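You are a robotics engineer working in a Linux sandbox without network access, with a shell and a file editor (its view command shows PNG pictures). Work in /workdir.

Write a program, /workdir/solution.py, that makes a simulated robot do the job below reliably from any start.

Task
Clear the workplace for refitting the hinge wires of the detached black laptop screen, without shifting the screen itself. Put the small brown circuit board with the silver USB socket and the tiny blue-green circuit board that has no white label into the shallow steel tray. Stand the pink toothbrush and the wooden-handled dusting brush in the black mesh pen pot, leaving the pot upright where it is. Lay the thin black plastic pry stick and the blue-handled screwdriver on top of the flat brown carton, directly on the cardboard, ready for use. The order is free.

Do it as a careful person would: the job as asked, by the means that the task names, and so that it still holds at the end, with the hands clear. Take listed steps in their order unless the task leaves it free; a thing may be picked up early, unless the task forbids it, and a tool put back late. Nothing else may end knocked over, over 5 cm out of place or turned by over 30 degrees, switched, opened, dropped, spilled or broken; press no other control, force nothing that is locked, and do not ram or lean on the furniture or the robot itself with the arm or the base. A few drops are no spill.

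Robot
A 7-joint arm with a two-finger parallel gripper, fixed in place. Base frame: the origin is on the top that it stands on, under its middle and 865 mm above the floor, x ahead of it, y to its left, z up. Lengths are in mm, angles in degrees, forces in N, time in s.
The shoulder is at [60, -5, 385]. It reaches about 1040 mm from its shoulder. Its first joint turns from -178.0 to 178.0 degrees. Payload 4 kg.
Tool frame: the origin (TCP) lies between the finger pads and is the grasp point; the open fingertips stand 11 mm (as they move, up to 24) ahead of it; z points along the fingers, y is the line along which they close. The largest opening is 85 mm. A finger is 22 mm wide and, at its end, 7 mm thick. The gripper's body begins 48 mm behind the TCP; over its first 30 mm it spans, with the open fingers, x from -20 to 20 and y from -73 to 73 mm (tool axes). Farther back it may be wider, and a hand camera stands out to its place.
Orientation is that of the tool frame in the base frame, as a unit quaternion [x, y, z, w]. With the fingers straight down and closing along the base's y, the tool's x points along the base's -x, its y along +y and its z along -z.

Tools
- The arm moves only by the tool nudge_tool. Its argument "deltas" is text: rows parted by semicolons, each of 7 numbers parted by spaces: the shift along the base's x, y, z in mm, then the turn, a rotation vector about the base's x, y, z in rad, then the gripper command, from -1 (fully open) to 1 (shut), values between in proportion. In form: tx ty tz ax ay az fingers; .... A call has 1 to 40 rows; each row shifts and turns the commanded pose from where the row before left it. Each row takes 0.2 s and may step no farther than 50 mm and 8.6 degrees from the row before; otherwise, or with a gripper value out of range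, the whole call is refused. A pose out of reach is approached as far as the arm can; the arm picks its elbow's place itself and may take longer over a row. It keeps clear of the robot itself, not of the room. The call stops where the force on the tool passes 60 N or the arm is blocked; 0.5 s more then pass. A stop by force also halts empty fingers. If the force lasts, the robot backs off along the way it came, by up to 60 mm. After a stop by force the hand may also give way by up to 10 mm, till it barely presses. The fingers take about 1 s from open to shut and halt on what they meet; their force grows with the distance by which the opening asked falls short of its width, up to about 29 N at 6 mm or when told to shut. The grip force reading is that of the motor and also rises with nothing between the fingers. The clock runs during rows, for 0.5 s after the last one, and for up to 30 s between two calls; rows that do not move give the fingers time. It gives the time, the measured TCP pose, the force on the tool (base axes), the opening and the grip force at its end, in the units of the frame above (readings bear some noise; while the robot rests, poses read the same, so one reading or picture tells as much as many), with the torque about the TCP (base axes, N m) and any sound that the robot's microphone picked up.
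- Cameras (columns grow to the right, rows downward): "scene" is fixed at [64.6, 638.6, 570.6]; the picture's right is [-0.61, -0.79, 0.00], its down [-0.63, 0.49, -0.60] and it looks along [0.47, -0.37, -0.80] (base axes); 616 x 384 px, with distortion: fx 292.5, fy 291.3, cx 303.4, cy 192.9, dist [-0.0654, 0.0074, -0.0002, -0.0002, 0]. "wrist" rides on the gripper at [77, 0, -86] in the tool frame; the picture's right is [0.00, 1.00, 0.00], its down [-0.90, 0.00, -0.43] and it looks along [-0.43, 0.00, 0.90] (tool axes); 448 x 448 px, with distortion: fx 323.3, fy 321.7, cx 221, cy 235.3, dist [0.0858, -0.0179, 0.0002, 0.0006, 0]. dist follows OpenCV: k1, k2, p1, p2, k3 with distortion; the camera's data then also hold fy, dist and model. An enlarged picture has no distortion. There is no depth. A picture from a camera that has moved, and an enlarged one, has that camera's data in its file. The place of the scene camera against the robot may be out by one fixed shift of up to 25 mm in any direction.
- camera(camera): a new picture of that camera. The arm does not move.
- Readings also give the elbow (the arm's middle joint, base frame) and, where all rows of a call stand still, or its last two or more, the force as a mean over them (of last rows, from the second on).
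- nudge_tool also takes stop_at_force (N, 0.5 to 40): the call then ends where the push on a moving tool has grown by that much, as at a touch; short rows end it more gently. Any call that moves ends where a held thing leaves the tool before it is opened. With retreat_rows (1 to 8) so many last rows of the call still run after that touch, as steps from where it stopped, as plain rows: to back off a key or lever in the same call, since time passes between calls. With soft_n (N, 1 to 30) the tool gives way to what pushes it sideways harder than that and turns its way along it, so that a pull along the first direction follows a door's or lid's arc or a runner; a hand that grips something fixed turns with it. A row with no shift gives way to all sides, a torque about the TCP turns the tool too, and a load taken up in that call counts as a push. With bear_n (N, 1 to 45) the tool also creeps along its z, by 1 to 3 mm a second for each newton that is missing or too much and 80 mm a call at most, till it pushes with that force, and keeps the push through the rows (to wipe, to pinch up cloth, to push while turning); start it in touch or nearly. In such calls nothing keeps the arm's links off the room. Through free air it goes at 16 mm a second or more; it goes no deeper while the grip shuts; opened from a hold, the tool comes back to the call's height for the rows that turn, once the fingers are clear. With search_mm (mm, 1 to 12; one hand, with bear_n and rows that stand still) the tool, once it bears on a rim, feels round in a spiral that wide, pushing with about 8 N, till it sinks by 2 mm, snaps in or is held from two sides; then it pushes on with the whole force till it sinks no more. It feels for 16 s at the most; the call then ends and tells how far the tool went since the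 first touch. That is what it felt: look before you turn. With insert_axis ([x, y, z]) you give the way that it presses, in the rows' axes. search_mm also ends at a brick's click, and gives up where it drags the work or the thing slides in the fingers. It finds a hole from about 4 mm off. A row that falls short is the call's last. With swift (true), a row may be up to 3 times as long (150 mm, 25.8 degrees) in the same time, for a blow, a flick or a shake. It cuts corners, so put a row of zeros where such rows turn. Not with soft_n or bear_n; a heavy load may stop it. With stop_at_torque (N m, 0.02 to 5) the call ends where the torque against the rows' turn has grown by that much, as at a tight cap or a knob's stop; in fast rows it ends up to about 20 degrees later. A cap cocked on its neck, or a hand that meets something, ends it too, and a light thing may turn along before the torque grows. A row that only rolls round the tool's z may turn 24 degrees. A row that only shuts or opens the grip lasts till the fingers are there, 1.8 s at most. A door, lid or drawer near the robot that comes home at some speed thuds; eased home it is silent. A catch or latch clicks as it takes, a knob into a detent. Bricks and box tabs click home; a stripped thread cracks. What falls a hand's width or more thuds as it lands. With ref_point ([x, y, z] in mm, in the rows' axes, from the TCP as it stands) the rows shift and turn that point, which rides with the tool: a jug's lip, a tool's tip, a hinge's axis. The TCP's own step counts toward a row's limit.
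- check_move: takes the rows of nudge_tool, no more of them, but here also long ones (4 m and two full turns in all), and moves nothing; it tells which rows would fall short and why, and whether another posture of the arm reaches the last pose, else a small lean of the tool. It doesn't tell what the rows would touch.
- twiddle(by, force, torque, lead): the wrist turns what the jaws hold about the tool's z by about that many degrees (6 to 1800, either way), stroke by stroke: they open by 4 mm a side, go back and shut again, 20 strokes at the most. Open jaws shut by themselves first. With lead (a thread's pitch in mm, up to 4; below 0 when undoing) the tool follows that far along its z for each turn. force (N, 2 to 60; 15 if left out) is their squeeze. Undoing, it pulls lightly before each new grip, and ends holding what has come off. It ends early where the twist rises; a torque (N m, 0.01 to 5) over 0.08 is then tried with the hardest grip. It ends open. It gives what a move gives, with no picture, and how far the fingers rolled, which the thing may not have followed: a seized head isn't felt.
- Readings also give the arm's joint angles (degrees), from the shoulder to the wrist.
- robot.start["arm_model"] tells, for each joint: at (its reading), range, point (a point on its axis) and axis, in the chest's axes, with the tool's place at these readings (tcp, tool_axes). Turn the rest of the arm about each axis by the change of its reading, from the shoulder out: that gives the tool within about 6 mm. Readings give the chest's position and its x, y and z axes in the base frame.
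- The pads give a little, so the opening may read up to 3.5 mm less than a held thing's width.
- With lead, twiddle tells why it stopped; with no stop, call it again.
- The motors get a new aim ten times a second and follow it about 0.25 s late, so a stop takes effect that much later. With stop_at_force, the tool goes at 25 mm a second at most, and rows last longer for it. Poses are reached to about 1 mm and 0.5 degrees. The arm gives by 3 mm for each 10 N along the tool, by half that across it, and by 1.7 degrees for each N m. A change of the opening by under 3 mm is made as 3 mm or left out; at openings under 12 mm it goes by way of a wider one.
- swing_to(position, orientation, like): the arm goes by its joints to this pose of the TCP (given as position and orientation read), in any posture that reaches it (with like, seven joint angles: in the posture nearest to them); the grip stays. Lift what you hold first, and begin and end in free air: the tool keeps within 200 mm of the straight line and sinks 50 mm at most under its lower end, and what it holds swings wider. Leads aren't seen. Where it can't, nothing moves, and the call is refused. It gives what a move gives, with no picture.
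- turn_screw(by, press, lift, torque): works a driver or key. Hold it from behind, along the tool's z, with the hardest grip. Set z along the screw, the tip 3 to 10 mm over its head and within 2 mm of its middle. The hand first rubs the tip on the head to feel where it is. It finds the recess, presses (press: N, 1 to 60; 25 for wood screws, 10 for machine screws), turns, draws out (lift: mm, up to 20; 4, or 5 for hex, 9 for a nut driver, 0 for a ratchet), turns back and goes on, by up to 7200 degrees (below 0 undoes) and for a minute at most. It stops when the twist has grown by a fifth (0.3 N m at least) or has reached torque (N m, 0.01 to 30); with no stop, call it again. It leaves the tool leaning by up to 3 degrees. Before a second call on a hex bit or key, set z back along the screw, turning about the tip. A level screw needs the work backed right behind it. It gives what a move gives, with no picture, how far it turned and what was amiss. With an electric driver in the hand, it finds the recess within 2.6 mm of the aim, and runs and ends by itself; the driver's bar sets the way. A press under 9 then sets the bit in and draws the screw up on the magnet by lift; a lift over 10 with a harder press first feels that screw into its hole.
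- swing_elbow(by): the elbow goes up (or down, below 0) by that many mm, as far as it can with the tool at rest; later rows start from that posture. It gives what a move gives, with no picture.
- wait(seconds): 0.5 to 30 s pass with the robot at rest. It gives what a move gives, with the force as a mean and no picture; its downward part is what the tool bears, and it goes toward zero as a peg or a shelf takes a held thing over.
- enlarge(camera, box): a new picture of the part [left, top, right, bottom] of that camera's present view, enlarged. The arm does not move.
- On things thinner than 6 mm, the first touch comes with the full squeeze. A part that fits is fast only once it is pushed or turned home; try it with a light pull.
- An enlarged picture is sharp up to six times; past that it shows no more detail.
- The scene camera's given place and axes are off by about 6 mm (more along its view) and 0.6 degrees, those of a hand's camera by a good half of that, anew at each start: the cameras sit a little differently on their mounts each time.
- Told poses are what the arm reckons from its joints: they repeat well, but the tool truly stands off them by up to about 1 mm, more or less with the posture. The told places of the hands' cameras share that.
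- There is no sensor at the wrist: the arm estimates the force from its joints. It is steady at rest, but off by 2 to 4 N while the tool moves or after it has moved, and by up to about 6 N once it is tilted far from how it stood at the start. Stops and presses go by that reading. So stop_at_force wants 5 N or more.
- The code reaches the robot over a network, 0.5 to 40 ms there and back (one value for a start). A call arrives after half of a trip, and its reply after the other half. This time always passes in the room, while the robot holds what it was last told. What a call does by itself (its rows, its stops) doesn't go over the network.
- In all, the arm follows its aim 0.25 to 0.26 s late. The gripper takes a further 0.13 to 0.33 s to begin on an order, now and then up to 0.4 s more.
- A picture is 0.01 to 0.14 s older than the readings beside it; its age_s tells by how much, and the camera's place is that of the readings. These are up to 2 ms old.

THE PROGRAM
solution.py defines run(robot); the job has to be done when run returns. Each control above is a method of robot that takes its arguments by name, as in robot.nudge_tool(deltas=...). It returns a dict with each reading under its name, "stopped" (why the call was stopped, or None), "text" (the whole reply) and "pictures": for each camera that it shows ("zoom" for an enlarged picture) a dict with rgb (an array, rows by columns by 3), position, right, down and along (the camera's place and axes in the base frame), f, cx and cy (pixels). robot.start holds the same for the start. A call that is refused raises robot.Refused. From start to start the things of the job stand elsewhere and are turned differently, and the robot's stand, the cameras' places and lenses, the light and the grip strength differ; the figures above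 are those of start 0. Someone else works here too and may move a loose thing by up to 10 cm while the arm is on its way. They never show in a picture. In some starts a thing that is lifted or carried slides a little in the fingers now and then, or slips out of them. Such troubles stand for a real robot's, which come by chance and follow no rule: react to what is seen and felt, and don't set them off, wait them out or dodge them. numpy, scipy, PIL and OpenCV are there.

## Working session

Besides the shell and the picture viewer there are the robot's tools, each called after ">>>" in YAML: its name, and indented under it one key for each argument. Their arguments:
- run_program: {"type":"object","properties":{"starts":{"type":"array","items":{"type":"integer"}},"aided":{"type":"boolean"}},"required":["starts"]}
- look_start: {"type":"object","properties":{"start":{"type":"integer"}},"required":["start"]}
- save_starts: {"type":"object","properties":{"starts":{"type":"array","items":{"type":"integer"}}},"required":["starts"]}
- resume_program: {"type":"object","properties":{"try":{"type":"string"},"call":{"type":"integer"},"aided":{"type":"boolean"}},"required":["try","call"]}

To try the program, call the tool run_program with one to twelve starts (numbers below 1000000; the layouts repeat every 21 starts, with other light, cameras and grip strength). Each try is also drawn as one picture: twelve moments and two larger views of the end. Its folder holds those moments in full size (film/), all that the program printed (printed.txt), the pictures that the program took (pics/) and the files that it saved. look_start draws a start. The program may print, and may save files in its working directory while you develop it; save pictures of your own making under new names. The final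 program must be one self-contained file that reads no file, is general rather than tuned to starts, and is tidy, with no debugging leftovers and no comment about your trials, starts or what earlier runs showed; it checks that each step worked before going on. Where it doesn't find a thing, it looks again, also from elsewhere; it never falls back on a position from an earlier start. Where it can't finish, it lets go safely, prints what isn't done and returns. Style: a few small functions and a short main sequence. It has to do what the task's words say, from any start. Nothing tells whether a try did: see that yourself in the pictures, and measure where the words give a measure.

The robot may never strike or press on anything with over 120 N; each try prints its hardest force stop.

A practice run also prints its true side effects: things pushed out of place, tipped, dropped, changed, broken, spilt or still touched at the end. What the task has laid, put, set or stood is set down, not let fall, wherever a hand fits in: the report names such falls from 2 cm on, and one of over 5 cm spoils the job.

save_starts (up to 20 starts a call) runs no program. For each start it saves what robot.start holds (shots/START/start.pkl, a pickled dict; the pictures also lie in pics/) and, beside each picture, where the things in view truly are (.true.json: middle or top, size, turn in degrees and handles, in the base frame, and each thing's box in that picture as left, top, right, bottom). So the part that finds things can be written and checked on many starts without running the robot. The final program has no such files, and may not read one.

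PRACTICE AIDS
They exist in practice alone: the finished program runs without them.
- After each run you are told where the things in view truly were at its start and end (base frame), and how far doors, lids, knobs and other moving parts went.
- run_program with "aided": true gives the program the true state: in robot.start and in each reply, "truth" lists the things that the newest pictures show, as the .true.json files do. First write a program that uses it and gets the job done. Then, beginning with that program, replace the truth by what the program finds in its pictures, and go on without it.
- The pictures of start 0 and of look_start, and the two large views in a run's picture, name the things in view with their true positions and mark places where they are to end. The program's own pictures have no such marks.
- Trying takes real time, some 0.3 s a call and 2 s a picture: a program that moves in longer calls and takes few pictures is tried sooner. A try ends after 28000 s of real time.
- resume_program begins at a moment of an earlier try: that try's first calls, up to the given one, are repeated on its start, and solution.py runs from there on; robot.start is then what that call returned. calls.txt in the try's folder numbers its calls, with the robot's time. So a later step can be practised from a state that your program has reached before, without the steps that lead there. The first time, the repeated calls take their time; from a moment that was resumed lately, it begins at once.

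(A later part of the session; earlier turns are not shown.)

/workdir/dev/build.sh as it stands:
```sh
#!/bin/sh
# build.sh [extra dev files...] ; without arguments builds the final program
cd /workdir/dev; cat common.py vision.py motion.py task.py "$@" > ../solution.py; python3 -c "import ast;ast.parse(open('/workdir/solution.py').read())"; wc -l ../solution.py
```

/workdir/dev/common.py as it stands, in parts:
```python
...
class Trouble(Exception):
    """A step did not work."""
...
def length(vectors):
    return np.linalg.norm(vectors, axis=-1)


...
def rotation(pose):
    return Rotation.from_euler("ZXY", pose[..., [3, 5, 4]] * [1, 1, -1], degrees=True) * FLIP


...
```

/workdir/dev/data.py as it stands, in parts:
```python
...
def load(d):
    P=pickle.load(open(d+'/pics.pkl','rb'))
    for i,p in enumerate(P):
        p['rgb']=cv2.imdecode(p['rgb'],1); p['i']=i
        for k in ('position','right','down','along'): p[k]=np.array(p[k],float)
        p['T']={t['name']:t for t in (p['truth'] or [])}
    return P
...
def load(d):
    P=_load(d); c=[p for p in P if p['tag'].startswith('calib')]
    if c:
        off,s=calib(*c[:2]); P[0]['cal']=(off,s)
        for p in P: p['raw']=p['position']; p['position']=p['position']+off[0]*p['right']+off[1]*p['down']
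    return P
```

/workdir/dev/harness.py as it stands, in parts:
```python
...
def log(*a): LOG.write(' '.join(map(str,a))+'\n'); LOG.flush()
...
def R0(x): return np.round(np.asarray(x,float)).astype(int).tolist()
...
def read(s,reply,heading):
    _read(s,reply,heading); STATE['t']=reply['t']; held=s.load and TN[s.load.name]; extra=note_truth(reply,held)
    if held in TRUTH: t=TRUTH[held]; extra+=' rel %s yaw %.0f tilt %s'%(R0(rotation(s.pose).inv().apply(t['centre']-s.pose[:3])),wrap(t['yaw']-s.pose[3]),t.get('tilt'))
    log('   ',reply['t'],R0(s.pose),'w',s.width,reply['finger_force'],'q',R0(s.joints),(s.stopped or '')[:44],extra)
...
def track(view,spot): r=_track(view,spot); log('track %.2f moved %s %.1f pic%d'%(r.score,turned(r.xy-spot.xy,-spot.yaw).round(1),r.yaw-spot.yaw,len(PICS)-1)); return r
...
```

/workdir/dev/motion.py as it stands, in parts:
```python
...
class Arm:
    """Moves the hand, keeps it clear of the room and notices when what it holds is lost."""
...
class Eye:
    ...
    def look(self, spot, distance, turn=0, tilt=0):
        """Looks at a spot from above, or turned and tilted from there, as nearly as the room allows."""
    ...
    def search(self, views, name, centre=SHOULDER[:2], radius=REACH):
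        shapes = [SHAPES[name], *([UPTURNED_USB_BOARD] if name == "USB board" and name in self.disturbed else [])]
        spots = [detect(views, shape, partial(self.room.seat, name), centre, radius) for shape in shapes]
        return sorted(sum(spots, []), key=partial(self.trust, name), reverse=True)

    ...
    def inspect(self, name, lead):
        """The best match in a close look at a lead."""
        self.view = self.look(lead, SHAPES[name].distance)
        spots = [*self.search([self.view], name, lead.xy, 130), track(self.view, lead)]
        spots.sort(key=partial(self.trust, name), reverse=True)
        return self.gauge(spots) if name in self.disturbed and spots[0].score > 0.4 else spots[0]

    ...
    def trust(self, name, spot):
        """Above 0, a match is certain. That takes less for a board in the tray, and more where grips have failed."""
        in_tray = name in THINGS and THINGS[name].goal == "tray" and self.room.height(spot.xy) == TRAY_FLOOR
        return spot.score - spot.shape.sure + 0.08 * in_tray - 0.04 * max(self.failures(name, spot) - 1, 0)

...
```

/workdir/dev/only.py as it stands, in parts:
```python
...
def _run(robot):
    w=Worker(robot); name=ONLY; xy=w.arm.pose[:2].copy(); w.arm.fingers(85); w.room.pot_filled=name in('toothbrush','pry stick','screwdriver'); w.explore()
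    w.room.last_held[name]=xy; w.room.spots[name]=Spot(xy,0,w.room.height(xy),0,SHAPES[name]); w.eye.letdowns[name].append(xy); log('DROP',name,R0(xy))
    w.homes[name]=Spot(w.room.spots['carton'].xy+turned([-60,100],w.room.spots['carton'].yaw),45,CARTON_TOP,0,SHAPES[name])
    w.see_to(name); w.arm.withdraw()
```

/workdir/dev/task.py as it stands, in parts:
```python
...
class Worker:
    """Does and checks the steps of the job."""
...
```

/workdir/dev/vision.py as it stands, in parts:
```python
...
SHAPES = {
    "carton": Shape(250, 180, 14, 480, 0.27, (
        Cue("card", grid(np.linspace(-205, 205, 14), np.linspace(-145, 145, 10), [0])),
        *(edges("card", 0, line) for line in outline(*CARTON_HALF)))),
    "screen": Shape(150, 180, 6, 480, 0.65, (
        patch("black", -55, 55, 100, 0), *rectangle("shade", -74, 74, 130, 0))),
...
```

View /workdir/dev/o1.png

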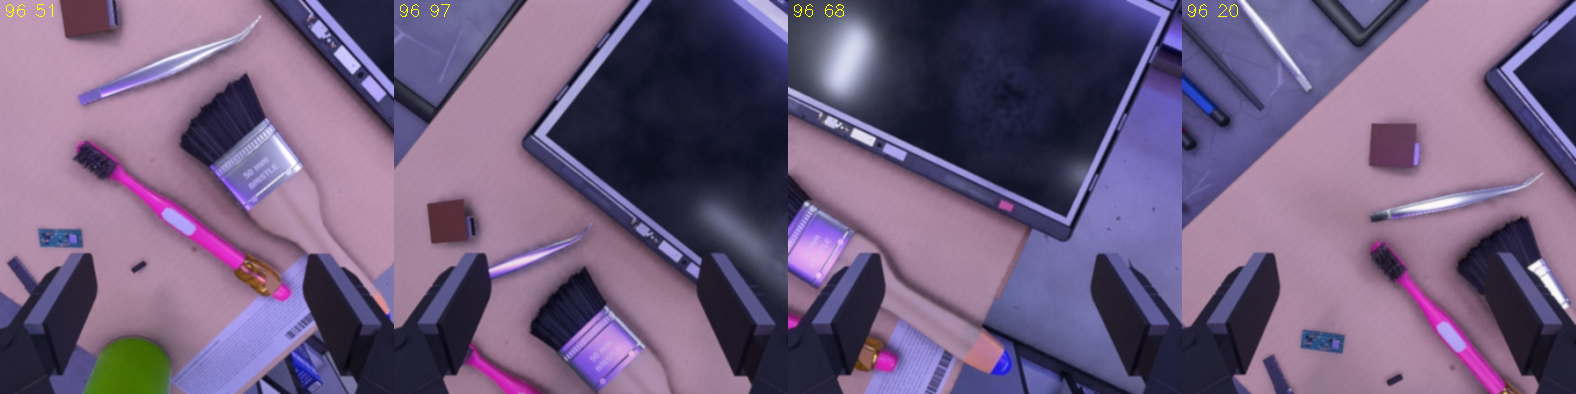

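```bash
cd /workdir; python3 - <<'E'
def sub(f,a,b):
    f='dev/'+f+'.py'; s=open(f).read(); assert s.count(a)==1,(f,a,s.count(a)); open(f,'w').write(s.replace(a,b))
sub('motion','''        """The best match in a close look at a lead."""
        self.view = self.look(lead, SHAPES[name].distance)
        spots = [*self.search([self.view], name, lead.xy, 130), track(self.view, lead)]
        spots.sort(key=partial(self.trust, name), reverse=True)
''','''        """The best match in a close look at a lead; a likely one far to the side gets a look of its own."""
        for _ in range(2):
            self.view = self.look(lead, SHAPES[name].distance)
            spots = [*self.search([self.view], name, lead.xy, 130), track(self.view, lead)]
            spots.sort(key=partial(self.trust, name), reverse=True)
            if length(spots[0].xy - lead.xy) < 70 or self.trust(name, spots[0]) < -0.1:
                break
            lead = spots[0]
''')
sub('only','w.eye.letdowns[name].append(xy)','w.eye.disturbed.add(name)')
E
cat > dev/drops2.py <<'E'

# drop things on the move, at a random row of the carry, about as real slips do
RNG=np.random.default_rng(); _send=Arm.send; COUNT=Counter()
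CHANCE={'USB board':.6,'blue-green board':.7,'pry stick':.7,'screwdriver':.6,'toothbrush':.12,'dusting brush':.08}
def send(s,path,**o):
    if s.load and not o and len(path)>5 and length((path[-1]-path[0])[:3])>60 and RNG.random()<CHANCE[s.load.name]*.3**COUNT[s.load.name]:
        COUNT[s.load.name]+=1; k=int(RNG.integers(0,len(path)-2)); path=path[:k+4]; T=rotation(path); rows=np.c_[np.diff(path[:,:3],axis=0),(T[1:]*T[:-1].inv()).as_rotvec()]
        cmd=[s.command if i<k else 1-(s.width+6)/42.7 for i in range(len(rows))]
        r=s.robot.nudge_tool(deltas=';'.join(' '.join('%.4f'%v for v in (*a,c)) for a,c in zip(rows,cmd))); s.read(r,path[-1,3]); s.robot.wait(seconds=.5); log('DROP',s.load.name,R0(s.pose))
        return _send(s,np.array([s.pose,s.pose]))
    _send(s,path,**o)
Arm.send=send
_see=Worker.see_to
def see_to(s,name):
    if STATE['t']>1600: raise Trouble('dev time out')
    _see(s,name)
Worker.see_to=see_to
E
dev/build.sh harness.py drops2.py
```

```text
1161 ../solution.py
```

>>> run_program:
  starts: [0,2,4,7,10,12,14,17]
  aided: true

```text
start 0: the program ran to its end; ended at 488 s after 314 calls; force stops 0; side effects: none; picture: runs/036_start0/film.png
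truly, at the start (base frame, mm): brown USB socket board middle [655.0, 418.0, -61.0], turned 3.0 degrees; screw tray top [223.0, 615.0, -121.0], turned -50.0 degrees; small green circuit board middle [366.0, 432.0, -69.0], turned 176.0 degrees; steel screw tray middle [223.0, 615.0, -118.0], turned -50.0 degrees; pink toothbrush middle [430.0, 323.0, -63.0], turned 89.0 degrees; pen pot middle [313.0, 797.0, -75.0], turned 0.0 degrees; dusting brush middle [477.0, 262.0, -64.0], turned 82.0 degrees; plastic pry stick middle [429.0, 625.0, -123.0], turned 91.0 degrees; flat carton middle [508.0, 348.0, -98.0], turned 0.0 degrees; small cross screwdriver middle [396.0, 622.0, -119.0], turned 94.0 degrees; foam can cap middle [307.0, 276.0, 157.0], turned 84.0 degrees; foam cleaner can middle [307.0, 276.0, 40.0], turned 84.0 degrees; screen panel middle [652.0, 305.0, -66.0], turned 0.0 degrees; detached screen housing middle [652.0, 305.0, -66.0], turned 0.0 degrees; near hinge arm middle [748.0, 179.0, -61.0], turned to 0.0 degrees (shut 0.0, open 120.0); short curled black aerial wire middle [750.0, 240.0, -62.0]
truly, at the end (base frame, mm): brown USB socket board middle [215.0, 630.0, -118.0], turned 69.0 degrees; screw tray top [223.0, 615.0, -121.0], turned -50.0 degrees; small green circuit board middle [238.0, 598.0, -119.0], turned -140.0 degrees; steel screw tray middle [223.0, 615.0, -118.0], turned -50.0 degrees; pink toothbrush middle [298.0, 821.0, -35.0], turned 71.0 degrees; pen pot middle [313.0, 797.0, -75.0], turned 0.0 degrees; dusting brush middle [322.0, 817.0, -36.0], turned 70.0 degrees; flat carton middle [509.0, 349.0, -98.0], turned 0.0 degrees; foam can cap middle [307.0, 276.0, 157.0], turned 84.0 degrees; foam cleaner can middle [307.0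, 276.0, 40.0], turned 84.0 degrees; wireless card middle [220.0, 710.0, -124.0], turned 6.0 degrees; spare memory module middle [270.0, 720.0, -124.0], turned 0.0 degrees; small star screwdriver middle [367.0, 627.0, -119.0], turned 88.0 degrees
truly, parts that move: near hinge arm turns from 0 (shut) to 120 (open) degrees: 0 at the start, 0 to 0 on the way, 0 at the end; curved tweezers leg turns from 0 (shut) to 3 (open) degrees: -0 at the start, -0 to -0 on the way, -0 at the end; straight tweezers leg turns from 0 (shut) to 3 (open) degrees: -0 at the start, -0 to -0 on the way, -0 at the end; far hinge arm turns from 0 (shut) to 120 (open) degrees: 0 at the start, 0 to 0 on the way, 0 at the end; far hinge inner screw turns from 0 (shut) to 720 (open) degrees: 0 at the start, 0 to 0 on the way, 0 at the end; far hinge outer screw turns from 0 (shut) to 720 (open) degrees: 0 at the start, 0 to 0 on the way, 0 at the end
[279] pry stick: the pry stick slipped out
[315] pry stick: the pry stick slipped out
[393] screwdriver: the screwdriver slipped out
[488] All done.

start 2: the program ran to its end; ended at 1605 s after 1128 calls; force stops 0; side effects: usb board tipped; picture: runs/036_start2/film.png
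truly, at the start (base frame, mm): brown USB socket board middle [802.0, -173.0, -61.0], turned -32.0 degrees; screw tray top [708.0, 302.0, -121.0], turned -178.0 degrees; small green circuit board middle [695.0, 126.0, -69.0], turned -174.0 degrees; steel screw tray middle [708.0, 302.0, -118.0], turned -178.0 degrees; pink toothbrush middle [603.0, -5.0, -63.0], turned 44.0 degrees; pen pot middle [855.0, 413.0, -75.0], turned -45.0 degrees; dusting brush middle [593.0, -81.0, -64.0], turned 37.0 degrees; plastic pry stick middle [798.0, 191.0, -123.0], turned -126.0 degrees; flat carton middle [677.0, -42.0, -98.0], turned -45.0 degrees; small cross screwdriver middle [638.0, 380.0, -119.0], turned 58.0 degrees; foam can cap middle [483.0, 49.0, 157.0], turned 39.0 degrees; foam cleaner can middle [483.0, 49.0, 40.0], turned 39.0 degrees; near hinge arm middle [726.0, -332.0, -61.0], turned to 0.0 degrees (shut 0.0, open 120.0); short curled black aerial wire middle [770.0, -290.0, -62.0]; screen panel middle [747.0, -174.0, -66.0], turned -45.0 degrees; long black aerial wire middle [752.0, -342.0, -75.0]
truly, at the end (base frame, mm): brown USB socket board middle [709.0, 299.0, -109.0], turned 158.0 degrees; screw tray top [724.0, 318.0, -121.0], turned -178.0 degrees; small green circuit board middle [741.0, 319.0, -120.0], turned -89.0 degrees; steel screw tray middle [724.0, 318.0, -118.0], turned -178.0 degrees; pink toothbrush middle [860.0, 441.0, -36.0], turned 27.0 degrees; pen pot middle [855.0, 413.0, -75.0], turned -45.0 degrees; dusting brush middle [875.0, 422.0, -36.0], turned 28.0 degrees; plastic pry stick middle [716.0, 73.0, -68.0], turned 135.0 degrees; flat carton middle [677.0, -42.0, -98.0], turned -45.0 degrees; small cross screwdriver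 middle [599.0, -30.0, -65.0], turned -45.0 degrees; foam can cap middle [483.0, 49.0, 157.0], turned 39.0 degrees; foam cleaner can middle [483.0, 49.0, 40.0], turned 39.0 degrees; small star screwdriver middle [774.0, 255.0, -119.0], turned 43.0 degrees; spare memory module middle [771.0, 389.0, -124.0], turned -45.0 degrees; steel bracket middle [542.0, 109.0, -69.0], turned 20.0 degrees; wireless card middle [728.0, 417.0, -124.0], turned -39.0 degrees
truly, parts that move: near hinge arm turns from 0 (shut) to 120 (open) degrees: 0 at the start, 0 to 0 on the way, 0 at the end; curved tweezers leg turns from 0 (shut) to 3 (open) degrees: -0 at the start, -0 to -0 on the way, -0 at the end; straight tweezers leg turns from 0 (shut) to 3 (open) degrees: -0 at the start, -0 to -0 on the way, -0 at the end; far hinge arm turns from 0 (shut) to 120 (open) degrees: 0 at the start, 0 to 0 on the way, 0 at the end; far hinge inner screw turns from 0 (shut) to 720 (open) degrees: 0 at the start, 0 to 0 on the way, 0 at the end; far hinge outer screw turns from 0 (shut) to 720 (open) degrees: 0 at the start, 0 to 0 on the way, 0 at the end
[103] USB board: the USB board slipped out
[191] USB board: the fingers missed the USB board
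[234] USB board: the arm fell short (None)
[436] blue-green board: the blue-green board slipped out
[468] blue-green board: the fingers missed the blue-green board
[662] pry stick: the pry stick slipped out
[746] screwdriver: the screwdriver slipped out
[979] USB board: the fingers missed the USB board
[1114] USB board: no pose is within reach and clear
[1233] USB board: no pose is within reach and clear
[1456] the USB board was not found
[1605] Not done: the USB board is not in its place

start 4: the program ran to its end; ended at 563 s after 388 calls; force stops 0; side effects: none; picture: runs/036_start4/film.png
truly, at the start (base frame, mm): brown USB socket board middle [631.0, -260.0, -61.0], turned -95.0 degrees; screw tray top [619.0, 222.0, -121.0], turned -157.0 degrees; small green circuit board middle [561.0, 19.0, -69.0], turned -122.0 degrees; steel screw tray middle [619.0, 222.0, -118.0], turned -157.0 degrees; pink toothbrush middle [532.0, -76.0, -63.0], turned 44.0 degrees; pen pot middle [785.0, 342.0, -75.0], turned -45.0 degrees; dusting brush middle [522.0, -152.0, -64.0], turned 37.0 degrees; plastic pry stick middle [745.0, 139.0, -123.0], turned 46.0 degrees; flat carton middle [606.0, -113.0, -98.0], turned -45.0 degrees; small cross screwdriver middle [720.0, 161.0, -119.0], turned 49.0 degrees; foam can cap middle [412.0, -22.0, 157.0], turned 39.0 degrees; near hinge arm middle [656.0, -403.0, -61.0], turned to 0.0 degrees (shut 0.0, open 120.0); foam cleaner can middle [412.0, -22.0, 40.0], turned 39.0 degrees; short curled black aerial wire middle [700.0, -360.0, -62.0]; screen panel middle [677.0, -245.0, -66.0], turned -45.0 degrees; long black aerial wire middle [682.0, -413.0, -75.0]
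truly, at the end (base frame, mm): brown USB socket board middle [637.0, 234.0, -118.0], turned 24.0 degrees; screw tray top [619.0, 223.0, -121.0], turned -157.0 degrees; small green circuit board middle [597.0, 215.0, -119.0], turned -68.0 degrees; steel screw tray middle [619.0, 223.0, -118.0], turned -157.0 degrees; pink toothbrush middle [808.0, 328.0, -34.0], turned 21.0 degrees; pen pot middle [785.0, 342.0, -75.0], turned -45.0 degrees; dusting brush middle [806.0, 349.0, -36.0], turned 18.0 degrees; plastic pry stick middle [647.0, 1.0, -68.0], turned -46.0 degrees; flat carton middle [606.0, -113.0, -98.0], turned -45.0 degrees; small cross screwdriver middle [529.0, -100.0, -65.0], turned -45.0 degrees; foam can cap middle [412.0, -22.0, 157.0], turned 39.0 degrees; foam cleaner can middle [412.0, -22.0, 40.0], turned 39.0 degrees; small star screwdriver middle [703.0, 185.0, -119.0], turned 42.0 degrees; steel bracket middle [471.0, 38.0, -69.0], turned 20.0 degrees; spare memory module middle [700.0, 318.0, -124.0], turned -45.0 degrees; wireless card middle [658.0, 348.0, -124.0], turned -39.0 degrees
truly, parts that move: near hinge arm turns from 0 (shut) to 120 (open) degrees: 0 at the start, 0 to 0 on the way, 0 at the end; curved tweezers leg turns from 0 (shut) to 3 (open) degrees: -0 at the start, -0 to -0 on the way, -0 at the end; straight tweezers leg turns from 0 (shut) to 3 (open) degrees: -0 at the start, -0 to -0 on the way, -0 at the end; near hinge inner screw turns from 0 (shut) to 720 (open) degrees: 0 at the start, 0 to 0 on the way, 0 at the end; near hinge outer screw turns from 0 (shut) to 720 (open) degrees: 0 at the start, 0 to 0 on the way, 0 at the end
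[133] blue-green board: the blue-green board slipped out
[246] toothbrush: the toothbrush slipped out
[363] pry stick: the pry stick slipped out
[465] screwdriver: the screwdriver slipped out
[563] All done.

start 7: the program ran to its end; ended at 533 s after 343 calls; force stops 0; side effects: small cross screwdriver was let fall 2 cm into its place; picture: runs/036_start7/film.png
truly, at the start (base frame, mm): brown USB socket board middle [558.0, -270.0, -61.0], turned 140.0 degrees; screw tray top [531.0, 340.0, -121.0], turned -8.0 degrees; small green circuit board middle [686.0, 5.0, -69.0], turned -41.0 degrees; steel screw tray middle [531.0, 340.0, -118.0], turned -8.0 degrees; pink toothbrush middle [497.0, -40.0, -63.0], turned 44.0 degrees; pen pot middle [749.0, 377.0, -75.0], turned -45.0 degrees; dusting brush middle [487.0, -117.0, -64.0], turned 37.0 degrees; plastic pry stick middle [710.0, 174.0, -123.0], turned 46.0 degrees; flat carton middle [571.0, -78.0, -98.0], turned -45.0 degrees; small cross screwdriver middle [684.0, 196.0, -119.0], turned 49.0 degrees; foam can cap middle [377.0, 13.0, 157.0], turned 39.0 degrees; near hinge arm middle [620.0, -368.0, -61.0], turned to 0.0 degrees (shut 0.0, open 120.0); screen panel middle [641.0, -210.0, -66.0], turned -45.0 degrees; foam cleaner can middle [377.0, 13.0, 40.0], turned 39.0 degrees; detached screen housing middle [642.0, -210.0, -66.0], turned -45.0 degrees; short curled black aerial wire middle [664.0, -325.0, -62.0]
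truly, at the end (base frame, mm): brown USB socket board middle [509.0, 343.0, -118.0], turned 172.0 degrees; screw tray top [532.0, 341.0, -121.0], turned -8.0 degrees; small green circuit board middle [548.0, 339.0, -119.0], turned -99.0 degrees; steel screw tray middle [532.0, 341.0, -118.0], turned -8.0 degrees; pink toothbrush middle [755.0, 405.0, -35.0], turned 32.0 degrees; pen pot middle [750.0, 377.0, -75.0], turned -45.0 degrees; dusting brush middle [770.0, 386.0, -36.0], turned 28.0 degrees; plastic pry stick middle [518.0, 10.0, -68.0], turned 45.0 degrees; flat carton middle [571.0, -78.0, -98.0], turned -45.0 degrees; small cross screwdriver middle [592.0, 56.0, -65.0], turned -34.0 degrees; foam can cap middle [377.0, 13.0, 157.0], turned 39.0 degrees; foam cleaner can middle [377.0, 13.0, 40.0], turned 39.0 degrees; steel bracket middle [436.0, 73.0, -69.0], turned 20.0 degrees
truly, parts that move: near hinge arm turns from 0 (shut) to 120 (open) degrees: 0 at the start, 0 to 0 on the way, 0 at the end; curved tweezers leg turns from 0 (shut) to 3 (open) degrees: -0 at the start, -0 to -0 on the way, -0 at the end; straight tweezers leg turns from 0 (shut) to 3 (open) degrees: -0 at the start, -0 to -0 on the way, -0 at the end; near hinge inner screw turns from 0 (shut) to 720 (open) degrees: 0 at the start, 0 to 0 on the way, 0 at the end; near hinge outer screw turns from 0 (shut) to 720 (open) degrees: 0 at the start, 0 to 0 on the way, 0 at the end
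[142] blue-green board: the blue-green board slipped out
[312] pry stick: the pry stick slipped out
[389] screwdriver: the screwdriver slipped out
[406] screwdriver: no pose is within reach and clear
[472] screwdriver: the screwdriver slipped out
[533] All done.

start 10: the program ran to its end; ended at 1609 s after 1050 calls; force stops 0; side effects: pry stick was dropped, not set down; plastic pry stick was let fall 7 cm into its place; picture: runs/036_start10/film.png
truly, at the start (base frame, mm): brown USB socket board middle [596.0, 425.0, -61.0], turned 105.0 degrees; screw tray top [165.0, 612.0, -121.0], turned -76.0 degrees; small green circuit board middle [322.0, 479.0, -69.0], turned -132.0 degrees; steel screw tray middle [165.0, 612.0, -118.0], turned -76.0 degrees; pink toothbrush middle [380.0, 373.0, -63.0], turned 89.0 degrees; pen pot middle [263.0, 847.0, -75.0], turned 0.0 degrees; dusting brush middle [427.0, 312.0, -64.0], turned 82.0 degrees; plastic pry stick middle [379.0, 675.0, -123.0], turned 91.0 degrees; flat carton middle [458.0, 398.0, -98.0], turned 0.0 degrees; small cross screwdriver middle [346.0, 672.0, -119.0], turned 94.0 degrees; foam can cap middle [257.0, 326.0, 157.0], turned 84.0 degrees; foam cleaner can middle [257.0, 326.0, 40.0], turned 84.0 degrees; curved tweezers leg middle [441.0, 447.0, -66.0], turned to -0.0 degrees (shut 0.0, open 3.0); rubber bumper middle [328.0, 378.0, -69.0], turned -13.0 degrees; curved tweezers middle [442.0, 447.0, -69.0], turned -30.0 degrees; screen panel middle [602.0, 355.0, -66.0], turned 0.0 degrees
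truly, at the end (base frame, mm): brown USB socket board middle [156.0, 633.0, -118.0], turned 104.0 degrees; screw tray top [165.0, 612.0, -121.0], turned -76.0 degrees; small green circuit board middle [171.0, 589.0, -119.0], turned 14.0 degrees; steel screw tray middle [165.0, 612.0, -118.0], turned -76.0 degrees; pink toothbrush middle [244.0, 868.0, -35.0], turned 78.0 degrees; pen pot middle [263.0, 847.0, -75.0], turned 0.0 degrees; dusting brush middle [267.0, 869.0, -36.0], turned 79.0 degrees; plastic pry stick middle [348.0, 575.0, -122.0], turned 8.0 degrees; flat carton middle [459.0, 399.0, -98.0], turned 0.0 degrees; small cross screwdriver middle [343.0, 448.0, -65.0], turned 60.0 degrees; foam can cap middle [257.0, 326.0, 157.0], turned 84.0 degrees; foam cleaner can middle [257.0, 326.0, 40.0], turned 84.0 degrees; steel bracket middle [257.0, 410.0, -69.0], turned 65.0 degrees; wireless card middle [170.0, 760.0, -124.0], turned 6.0 degrees; small star screwdriver middle [317.0, 677.0, -119.0], turned 88.0 degrees
truly, parts that move: curved tweezers leg turns from 0 (shut) to 3 (open) degrees: -0 at the start, -0 to -0 on the way, -0 at the end; straight tweezers leg turns from 0 (shut) to 3 (open) degrees: -0 at the start, -0 to -0 on the way, -0 at the end; far hinge arm turns from 0 (shut) to 120 (open) degrees: 0 at the start, 0 to 0 on the way, 0 at the end; far hinge inner screw turns from 0 (shut) to 720 (open) degrees: 0 at the start, 0 to 0 on the way, -0 at the end; far hinge outer screw turns from 0 (shut) to 720 (open) degrees: 0 at the start, 0 to 0 on the way, 0 at the end; near hinge arm turns from 0 (shut) to 120 (open) degrees: 0 at the start, 0 to 0 on the way, 0 at the end
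[112] USB board: the USB board slipped out
[191] blue-green board: the blue-green board slipped out
[406] pry stick: the pry stick slipped out
[514] pry stick: the fingers missed the pry stick
[578] pry stick: the fingers missed the pry stick
[1164] pry stick: no pose is within reach and clear
[1605] dev time out
[1609] Not done: the pry stick is not in its place

start 12: the program ran to its end; ended at 1152 s after 767 calls; force stops 0; side effects: none; picture: runs/036_start12/film.png
truly, at the start (base frame, mm): brown USB socket board middle [673.0, 292.0, -61.0], turned 133.0 degrees; screw tray top [209.0, 548.0, -121.0], turned -169.0 degrees; small green circuit board middle [358.0, 382.0, -69.0], turned 130.0 degrees; steel screw tray middle [209.0, 548.0, -118.0], turned -169.0 degrees; pink toothbrush middle [430.0, 323.0, -63.0], turned 89.0 degrees; pen pot middle [313.0, 797.0, -75.0], turned 0.0 degrees; dusting brush middle [477.0, 262.0, -64.0], turned 82.0 degrees; plastic pry stick middle [429.0, 625.0, -123.0], turned 91.0 degrees; flat carton middle [508.0, 348.0, -98.0], turned 0.0 degrees; small cross screwdriver middle [396.0, 622.0, -119.0], turned 94.0 degrees; foam can cap middle [307.0, 276.0, 157.0], turned 84.0 degrees; foam cleaner can middle [307.0, 276.0, 40.0], turned 84.0 degrees; screen panel middle [652.0, 305.0, -66.0], turned 0.0 degrees; detached screen housing middle [652.0, 305.0, -66.0], turned 0.0 degrees; curved tweezers leg middle [491.0, 397.0, -66.0], turned to -0.0 degrees (shut 0.0, open 3.0); curved tweezers middle [492.0, 397.0, -69.0], turned -30.0 degrees
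truly, at the end (base frame, mm): brown USB socket board middle [230.0, 555.0, -118.0], turned 10.0 degrees; screw tray top [209.0, 548.0, -121.0], turned -169.0 degrees; small green circuit board middle [188.0, 543.0, -120.0], turned -81.0 degrees; steel screw tray middle [209.0, 548.0, -118.0], turned -169.0 degrees; pink toothbrush middle [295.0, 818.0, -37.0], turned 70.0 degrees; pen pot middle [313.0, 797.0, -75.0], turned 0.0 degrees; dusting brush middle [319.0, 819.0, -36.0], turned 75.0 degrees; plastic pry stick middle [447.0, 458.0, -68.0], turned -1.0 degrees; flat carton middle [509.0, 348.0, -98.0], turned 0.0 degrees; small cross screwdriver middle [428.0, 349.0, -65.0], turned -30.0 degrees; foam can cap middle [307.0, 276.0, 157.0], turned 84.0 degrees; foam cleaner can middle [307.0, 276.0, 40.0], turned 84.0 degrees; steel bracket middle [307.0, 360.0, -69.0], turned 65.0 degrees; small star screwdriver middle [367.0, 627.0, -119.0], turned 88.0 degrees
truly, parts that move: curved tweezers leg turns from 0 (shut) to 3 (open) degrees: -0 at the start, -0 to 3.4 on the way, -0 at the end; straight tweezers leg turns from 0 (shut) to 3 (open) degrees: -0 at the start, -0 to -0 on the way, -0 at the end; near hinge arm turns from 0 (shut) to 120 (open) degrees: 0 at the start, 0 to 0 on the way, 0 at the end; near hinge inner screw turns from 0 (shut) to 720 (open) degrees: 0 at the start, 0 to 0 on the way, 0 at the end
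[115] USB board: the USB board slipped out
[193] USB board: the USB board did not stay where it was seen
[270] USB board: the USB board did not stay where it was seen
[345] USB board: something is under the fingers beside the USB board
[520] blue-green board: the fingers missed the blue-green board
[549] blue-green board: the blue-green board slipped out
[582] blue-green board: the blue-green board slipped out
[769] pry stick: the pry stick slipped out
[798] pry stick: the pry stick slipped out
[827] pry stick: the pry stick slipped out
[1054] USB board: the USB board slipped out
[1152] All done.

start 14: the program ran to its end; ended at 430 s after 284 calls; force stops 0; side effects: none; picture: runs/036_start14/film.png
truly, at the start (base frame, mm): brown USB socket board middle [699.0, -203.0, -61.0], turned -175.0 degrees; screw tray top [573.0, 319.0, -121.0], turned -120.0 degrees; small green circuit board middle [688.0, -48.0, -69.0], turned -130.0 degrees; steel screw tray middle [573.0, 319.0, -118.0], turned -120.0 degrees; pink toothbrush middle [532.0, -76.0, -63.0], turned 44.0 degrees; pen pot middle [785.0, 342.0, -75.0], turned -45.0 degrees; dusting brush middle [522.0, -152.0, -64.0], turned 37.0 degrees; plastic pry stick middle [584.0, 172.0, -123.0], turned -46.0 degrees; flat carton middle [606.0, -113.0, -98.0], turned -45.0 degrees; small cross screwdriver middle [720.0, 161.0, -119.0], turned 49.0 degrees; foam can cap middle [412.0, -22.0, 157.0], turned 39.0 degrees; foam cleaner can middle [412.0, -22.0, 40.0], turned 39.0 degrees; steel bracket middle [471.0, 38.0, -69.0], turned 20.0 degrees; rubber bumper middle [499.0, -35.0, -69.0], turned -58.0 degrees; curved tweezers middle [629.0, -67.0, -69.0], turned -75.0 degrees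; curved tweezers leg middle [628.0, -66.0, -66.0], turned to -0.0 degrees (shut 0.0, open 3.0)
truly, at the end (base frame, mm): brown USB socket board middle [566.0, 299.0, -118.0], turned -119.0 degrees; screw tray top [573.0, 320.0, -121.0], turned -120.0 degrees; small green circuit board middle [581.0, 334.0, -119.0], turned -30.0 degrees; steel screw tray middle [573.0, 320.0, -118.0], turned -120.0 degrees; pink toothbrush middle [794.0, 370.0, -35.0], turned 17.0 degrees; pen pot middle [787.0, 343.0, -75.0], turned -46.0 degrees; dusting brush middle [808.0, 350.0, -36.0], turned 25.0 degrees; plastic pry stick middle [536.0, -75.0, -66.0], turned -45.0 degrees; flat carton middle [606.0, -113.0, -98.0], turned -45.0 degrees; small cross screwdriver middle [647.0, 1.0, -65.0], turned -45.0 degrees; foam can cap middle [412.0, -22.0, 157.0], turned 39.0 degrees; foam cleaner can middle [412.0, -22.0, 40.0], turned 39.0 degrees; wireless card middle [657.0, 347.0, -124.0], turned -39.0 degrees; steel bracket middle [471.0, 38.0, -69.0], turned 20.0 degrees
truly, parts that move: curved tweezers leg turns from 0 (shut) to 3 (open) degrees: -0 at the start, -0 to -0 on the way, -0 at the end; straight tweezers leg turns from 0 (shut) to 3 (open) degrees: -0 at the start, -0 to -0 on the way, -0 at the end; far hinge arm turns from 0 (shut) to 120 (open) degrees: 0 at the start, 0 to 0 on the way, 0 at the end; far hinge inner screw turns from 0 (shut) to 720 (open) degrees: 0 at the start, 0 to 0 on the way, 0 at the end; far hinge outer screw turns from 0 (shut) to 720 (open) degrees: 0 at the start, 0 to 0 on the way, 0 at the end
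[283] pry stick: the pry stick slipped out
[318] pry stick: the pry stick slipped out
[430] All done.

start 17: the program ran to its end; ended at 2774 s after 1801 calls; force stops 0; side effects: pry stick was dropped, not set down; plastic pry stick was let fall 7 cm into its place; picture: runs/036_start17/film.png
truly, at the start (base frame, mm): brown USB socket board middle [704.0, -188.0, -61.0], turned 92.0 degrees; screw tray top [616.0, 285.0, -121.0], turned -63.0 degrees; small green circuit board middle [518.0, 146.0, -69.0], turned -58.0 degrees; steel screw tray middle [616.0, 285.0, -118.0], turned -63.0 degrees; pink toothbrush middle [497.0, -40.0, -63.0], turned 44.0 degrees; pen pot middle [749.0, 378.0, -75.0], turned -45.0 degrees; dusting brush middle [487.0, -116.0, -64.0], turned 37.0 degrees; plastic pry stick middle [710.0, 174.0, -123.0], turned 46.0 degrees; flat carton middle [571.0, -78.0, -98.0], turned -45.0 degrees; small cross screwdriver middle [684.0, 196.0, -119.0], turned 49.0 degrees; foam cleaner can middle [377.0, 13.0, 40.0], turned 39.0 degrees; wireless card middle [622.0, 382.0, -124.0], turned -39.0 degrees
truly, at the end (base frame, mm): brown USB socket board middle [625.0, 262.0, -118.0], turned -155.0 degrees; screw tray top [618.0, 285.0, -121.0], turned -64.0 degrees; small green circuit board middle [608.0, 305.0, -119.0], turned -154.0 degrees; steel screw tray middle [618.0, 285.0, -118.0], turned -64.0 degrees; pink toothbrush middle [753.0, 406.0, -35.0], turned 31.0 degrees; pen pot middle [750.0, 378.0, -75.0], turned -45.0 degrees; dusting brush middle [769.0, 389.0, -36.0], turned 32.0 degrees; plastic pry stick middle [641.0, 99.0, -123.0], turned -54.0 degrees; flat carton middle [571.0, -78.0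, -98.0], turned -45.0 degrees; small cross screwdriver middle [611.0, 37.0, -65.0], turned -45.0 degrees; foam can cap middle [377.0, 13.0, 157.0], turned 39.0 degrees; small star screwdriver middle [668.0, 220.0, -119.0], turned 43.0 degrees; spare memory module middle [665.0, 354.0, -124.0], turned -45.0 degrees; spare solid state drive middle [707.0, 325.0, -124.0], turned -42.0 degrees; foam cleaner can middle [377.0, 13.0, 40.0], turned 39.0 degrees; wireless card middle [622.0, 382.0, -124.0], turned -39.0 degrees
truly, parts that move: curved tweezers leg turns from 0 (shut) to 3 (open) degrees: -0 at the start, -0 to -0 on the way, -0 at the end; straight tweezers leg turns from 0 (shut) to 3 (open) degrees: -0 at the start, -0 to 2 on the way, -0 at the end; far hinge inner screw turns from 0 (shut) to 720 (open) degrees: 0 at the start, 0 to 0 on the way, 0 at the end; far hinge outer screw turns from 0 (shut) to 720 (open) degrees: 0 at the start, 0 to 0 on the way, 0 at the end; far hinge arm turns from 0 (shut) to 120 (open) degrees: 0 at the start, 0 to 0 on the way, 0 at the end; near hinge arm turns from 0 (shut) to 120 (open) degrees: 0 at the start, 0 to 0 on the way, 0 at the end
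[97] USB board: the USB board slipped out
[181] blue-green board: the blue-green board slipped out
[215] blue-green board: the fingers missed the blue-green board
[251] blue-green board: the blue-green board slipped out
[427] pry stick: the pry stick slipped out
[464] pry stick: the pry stick slipped out
[498] pry stick: the fingers missed the pry stick
[545] pry stick: the fingers missed the pry stick
[591] screwdriver: the screwdriver slipped out
[1294] pry stick: the fingers missed the pry stick
[1512] pry stick: the fingers missed the pry stick
[1931] pry stick: the fingers missed the pry stick
[2345] pry stick: the fingers missed the pry stick
[2774] Not done: the pry stick is not in its place
```

```bash
cd /workdir; ls; wc -l dev/common.py dev/vision.py dev/motion.py dev/task.py; cat dev/build.sh; ls runs | tail -20
```

```text
dev
pics
runs
shots
solution.py
start0
  119 dev/common.py
  321 dev/vision.py
  365 dev/motion.py
  277 dev/task.py
 1082 total
#!/bin/sh
# build.sh [extra dev files...] ; without arguments builds the final program
cd /workdir/dev; cat common.py vision.py motion.py task.py "$@" > ../solution.py; python3 -c "import ast;ast.parse(open('/workdir/solution.py').read())"; wc -l ../solution.py
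031_start70
031_start85
031_start89
031_start94
031_start96
031_start97
031_start98
031_start99
032_start96
033_start96
034_start82
035_start96
036_start0
036_start10
036_start12
036_start14
036_start17
036_start2
036_start4
036_start7
```

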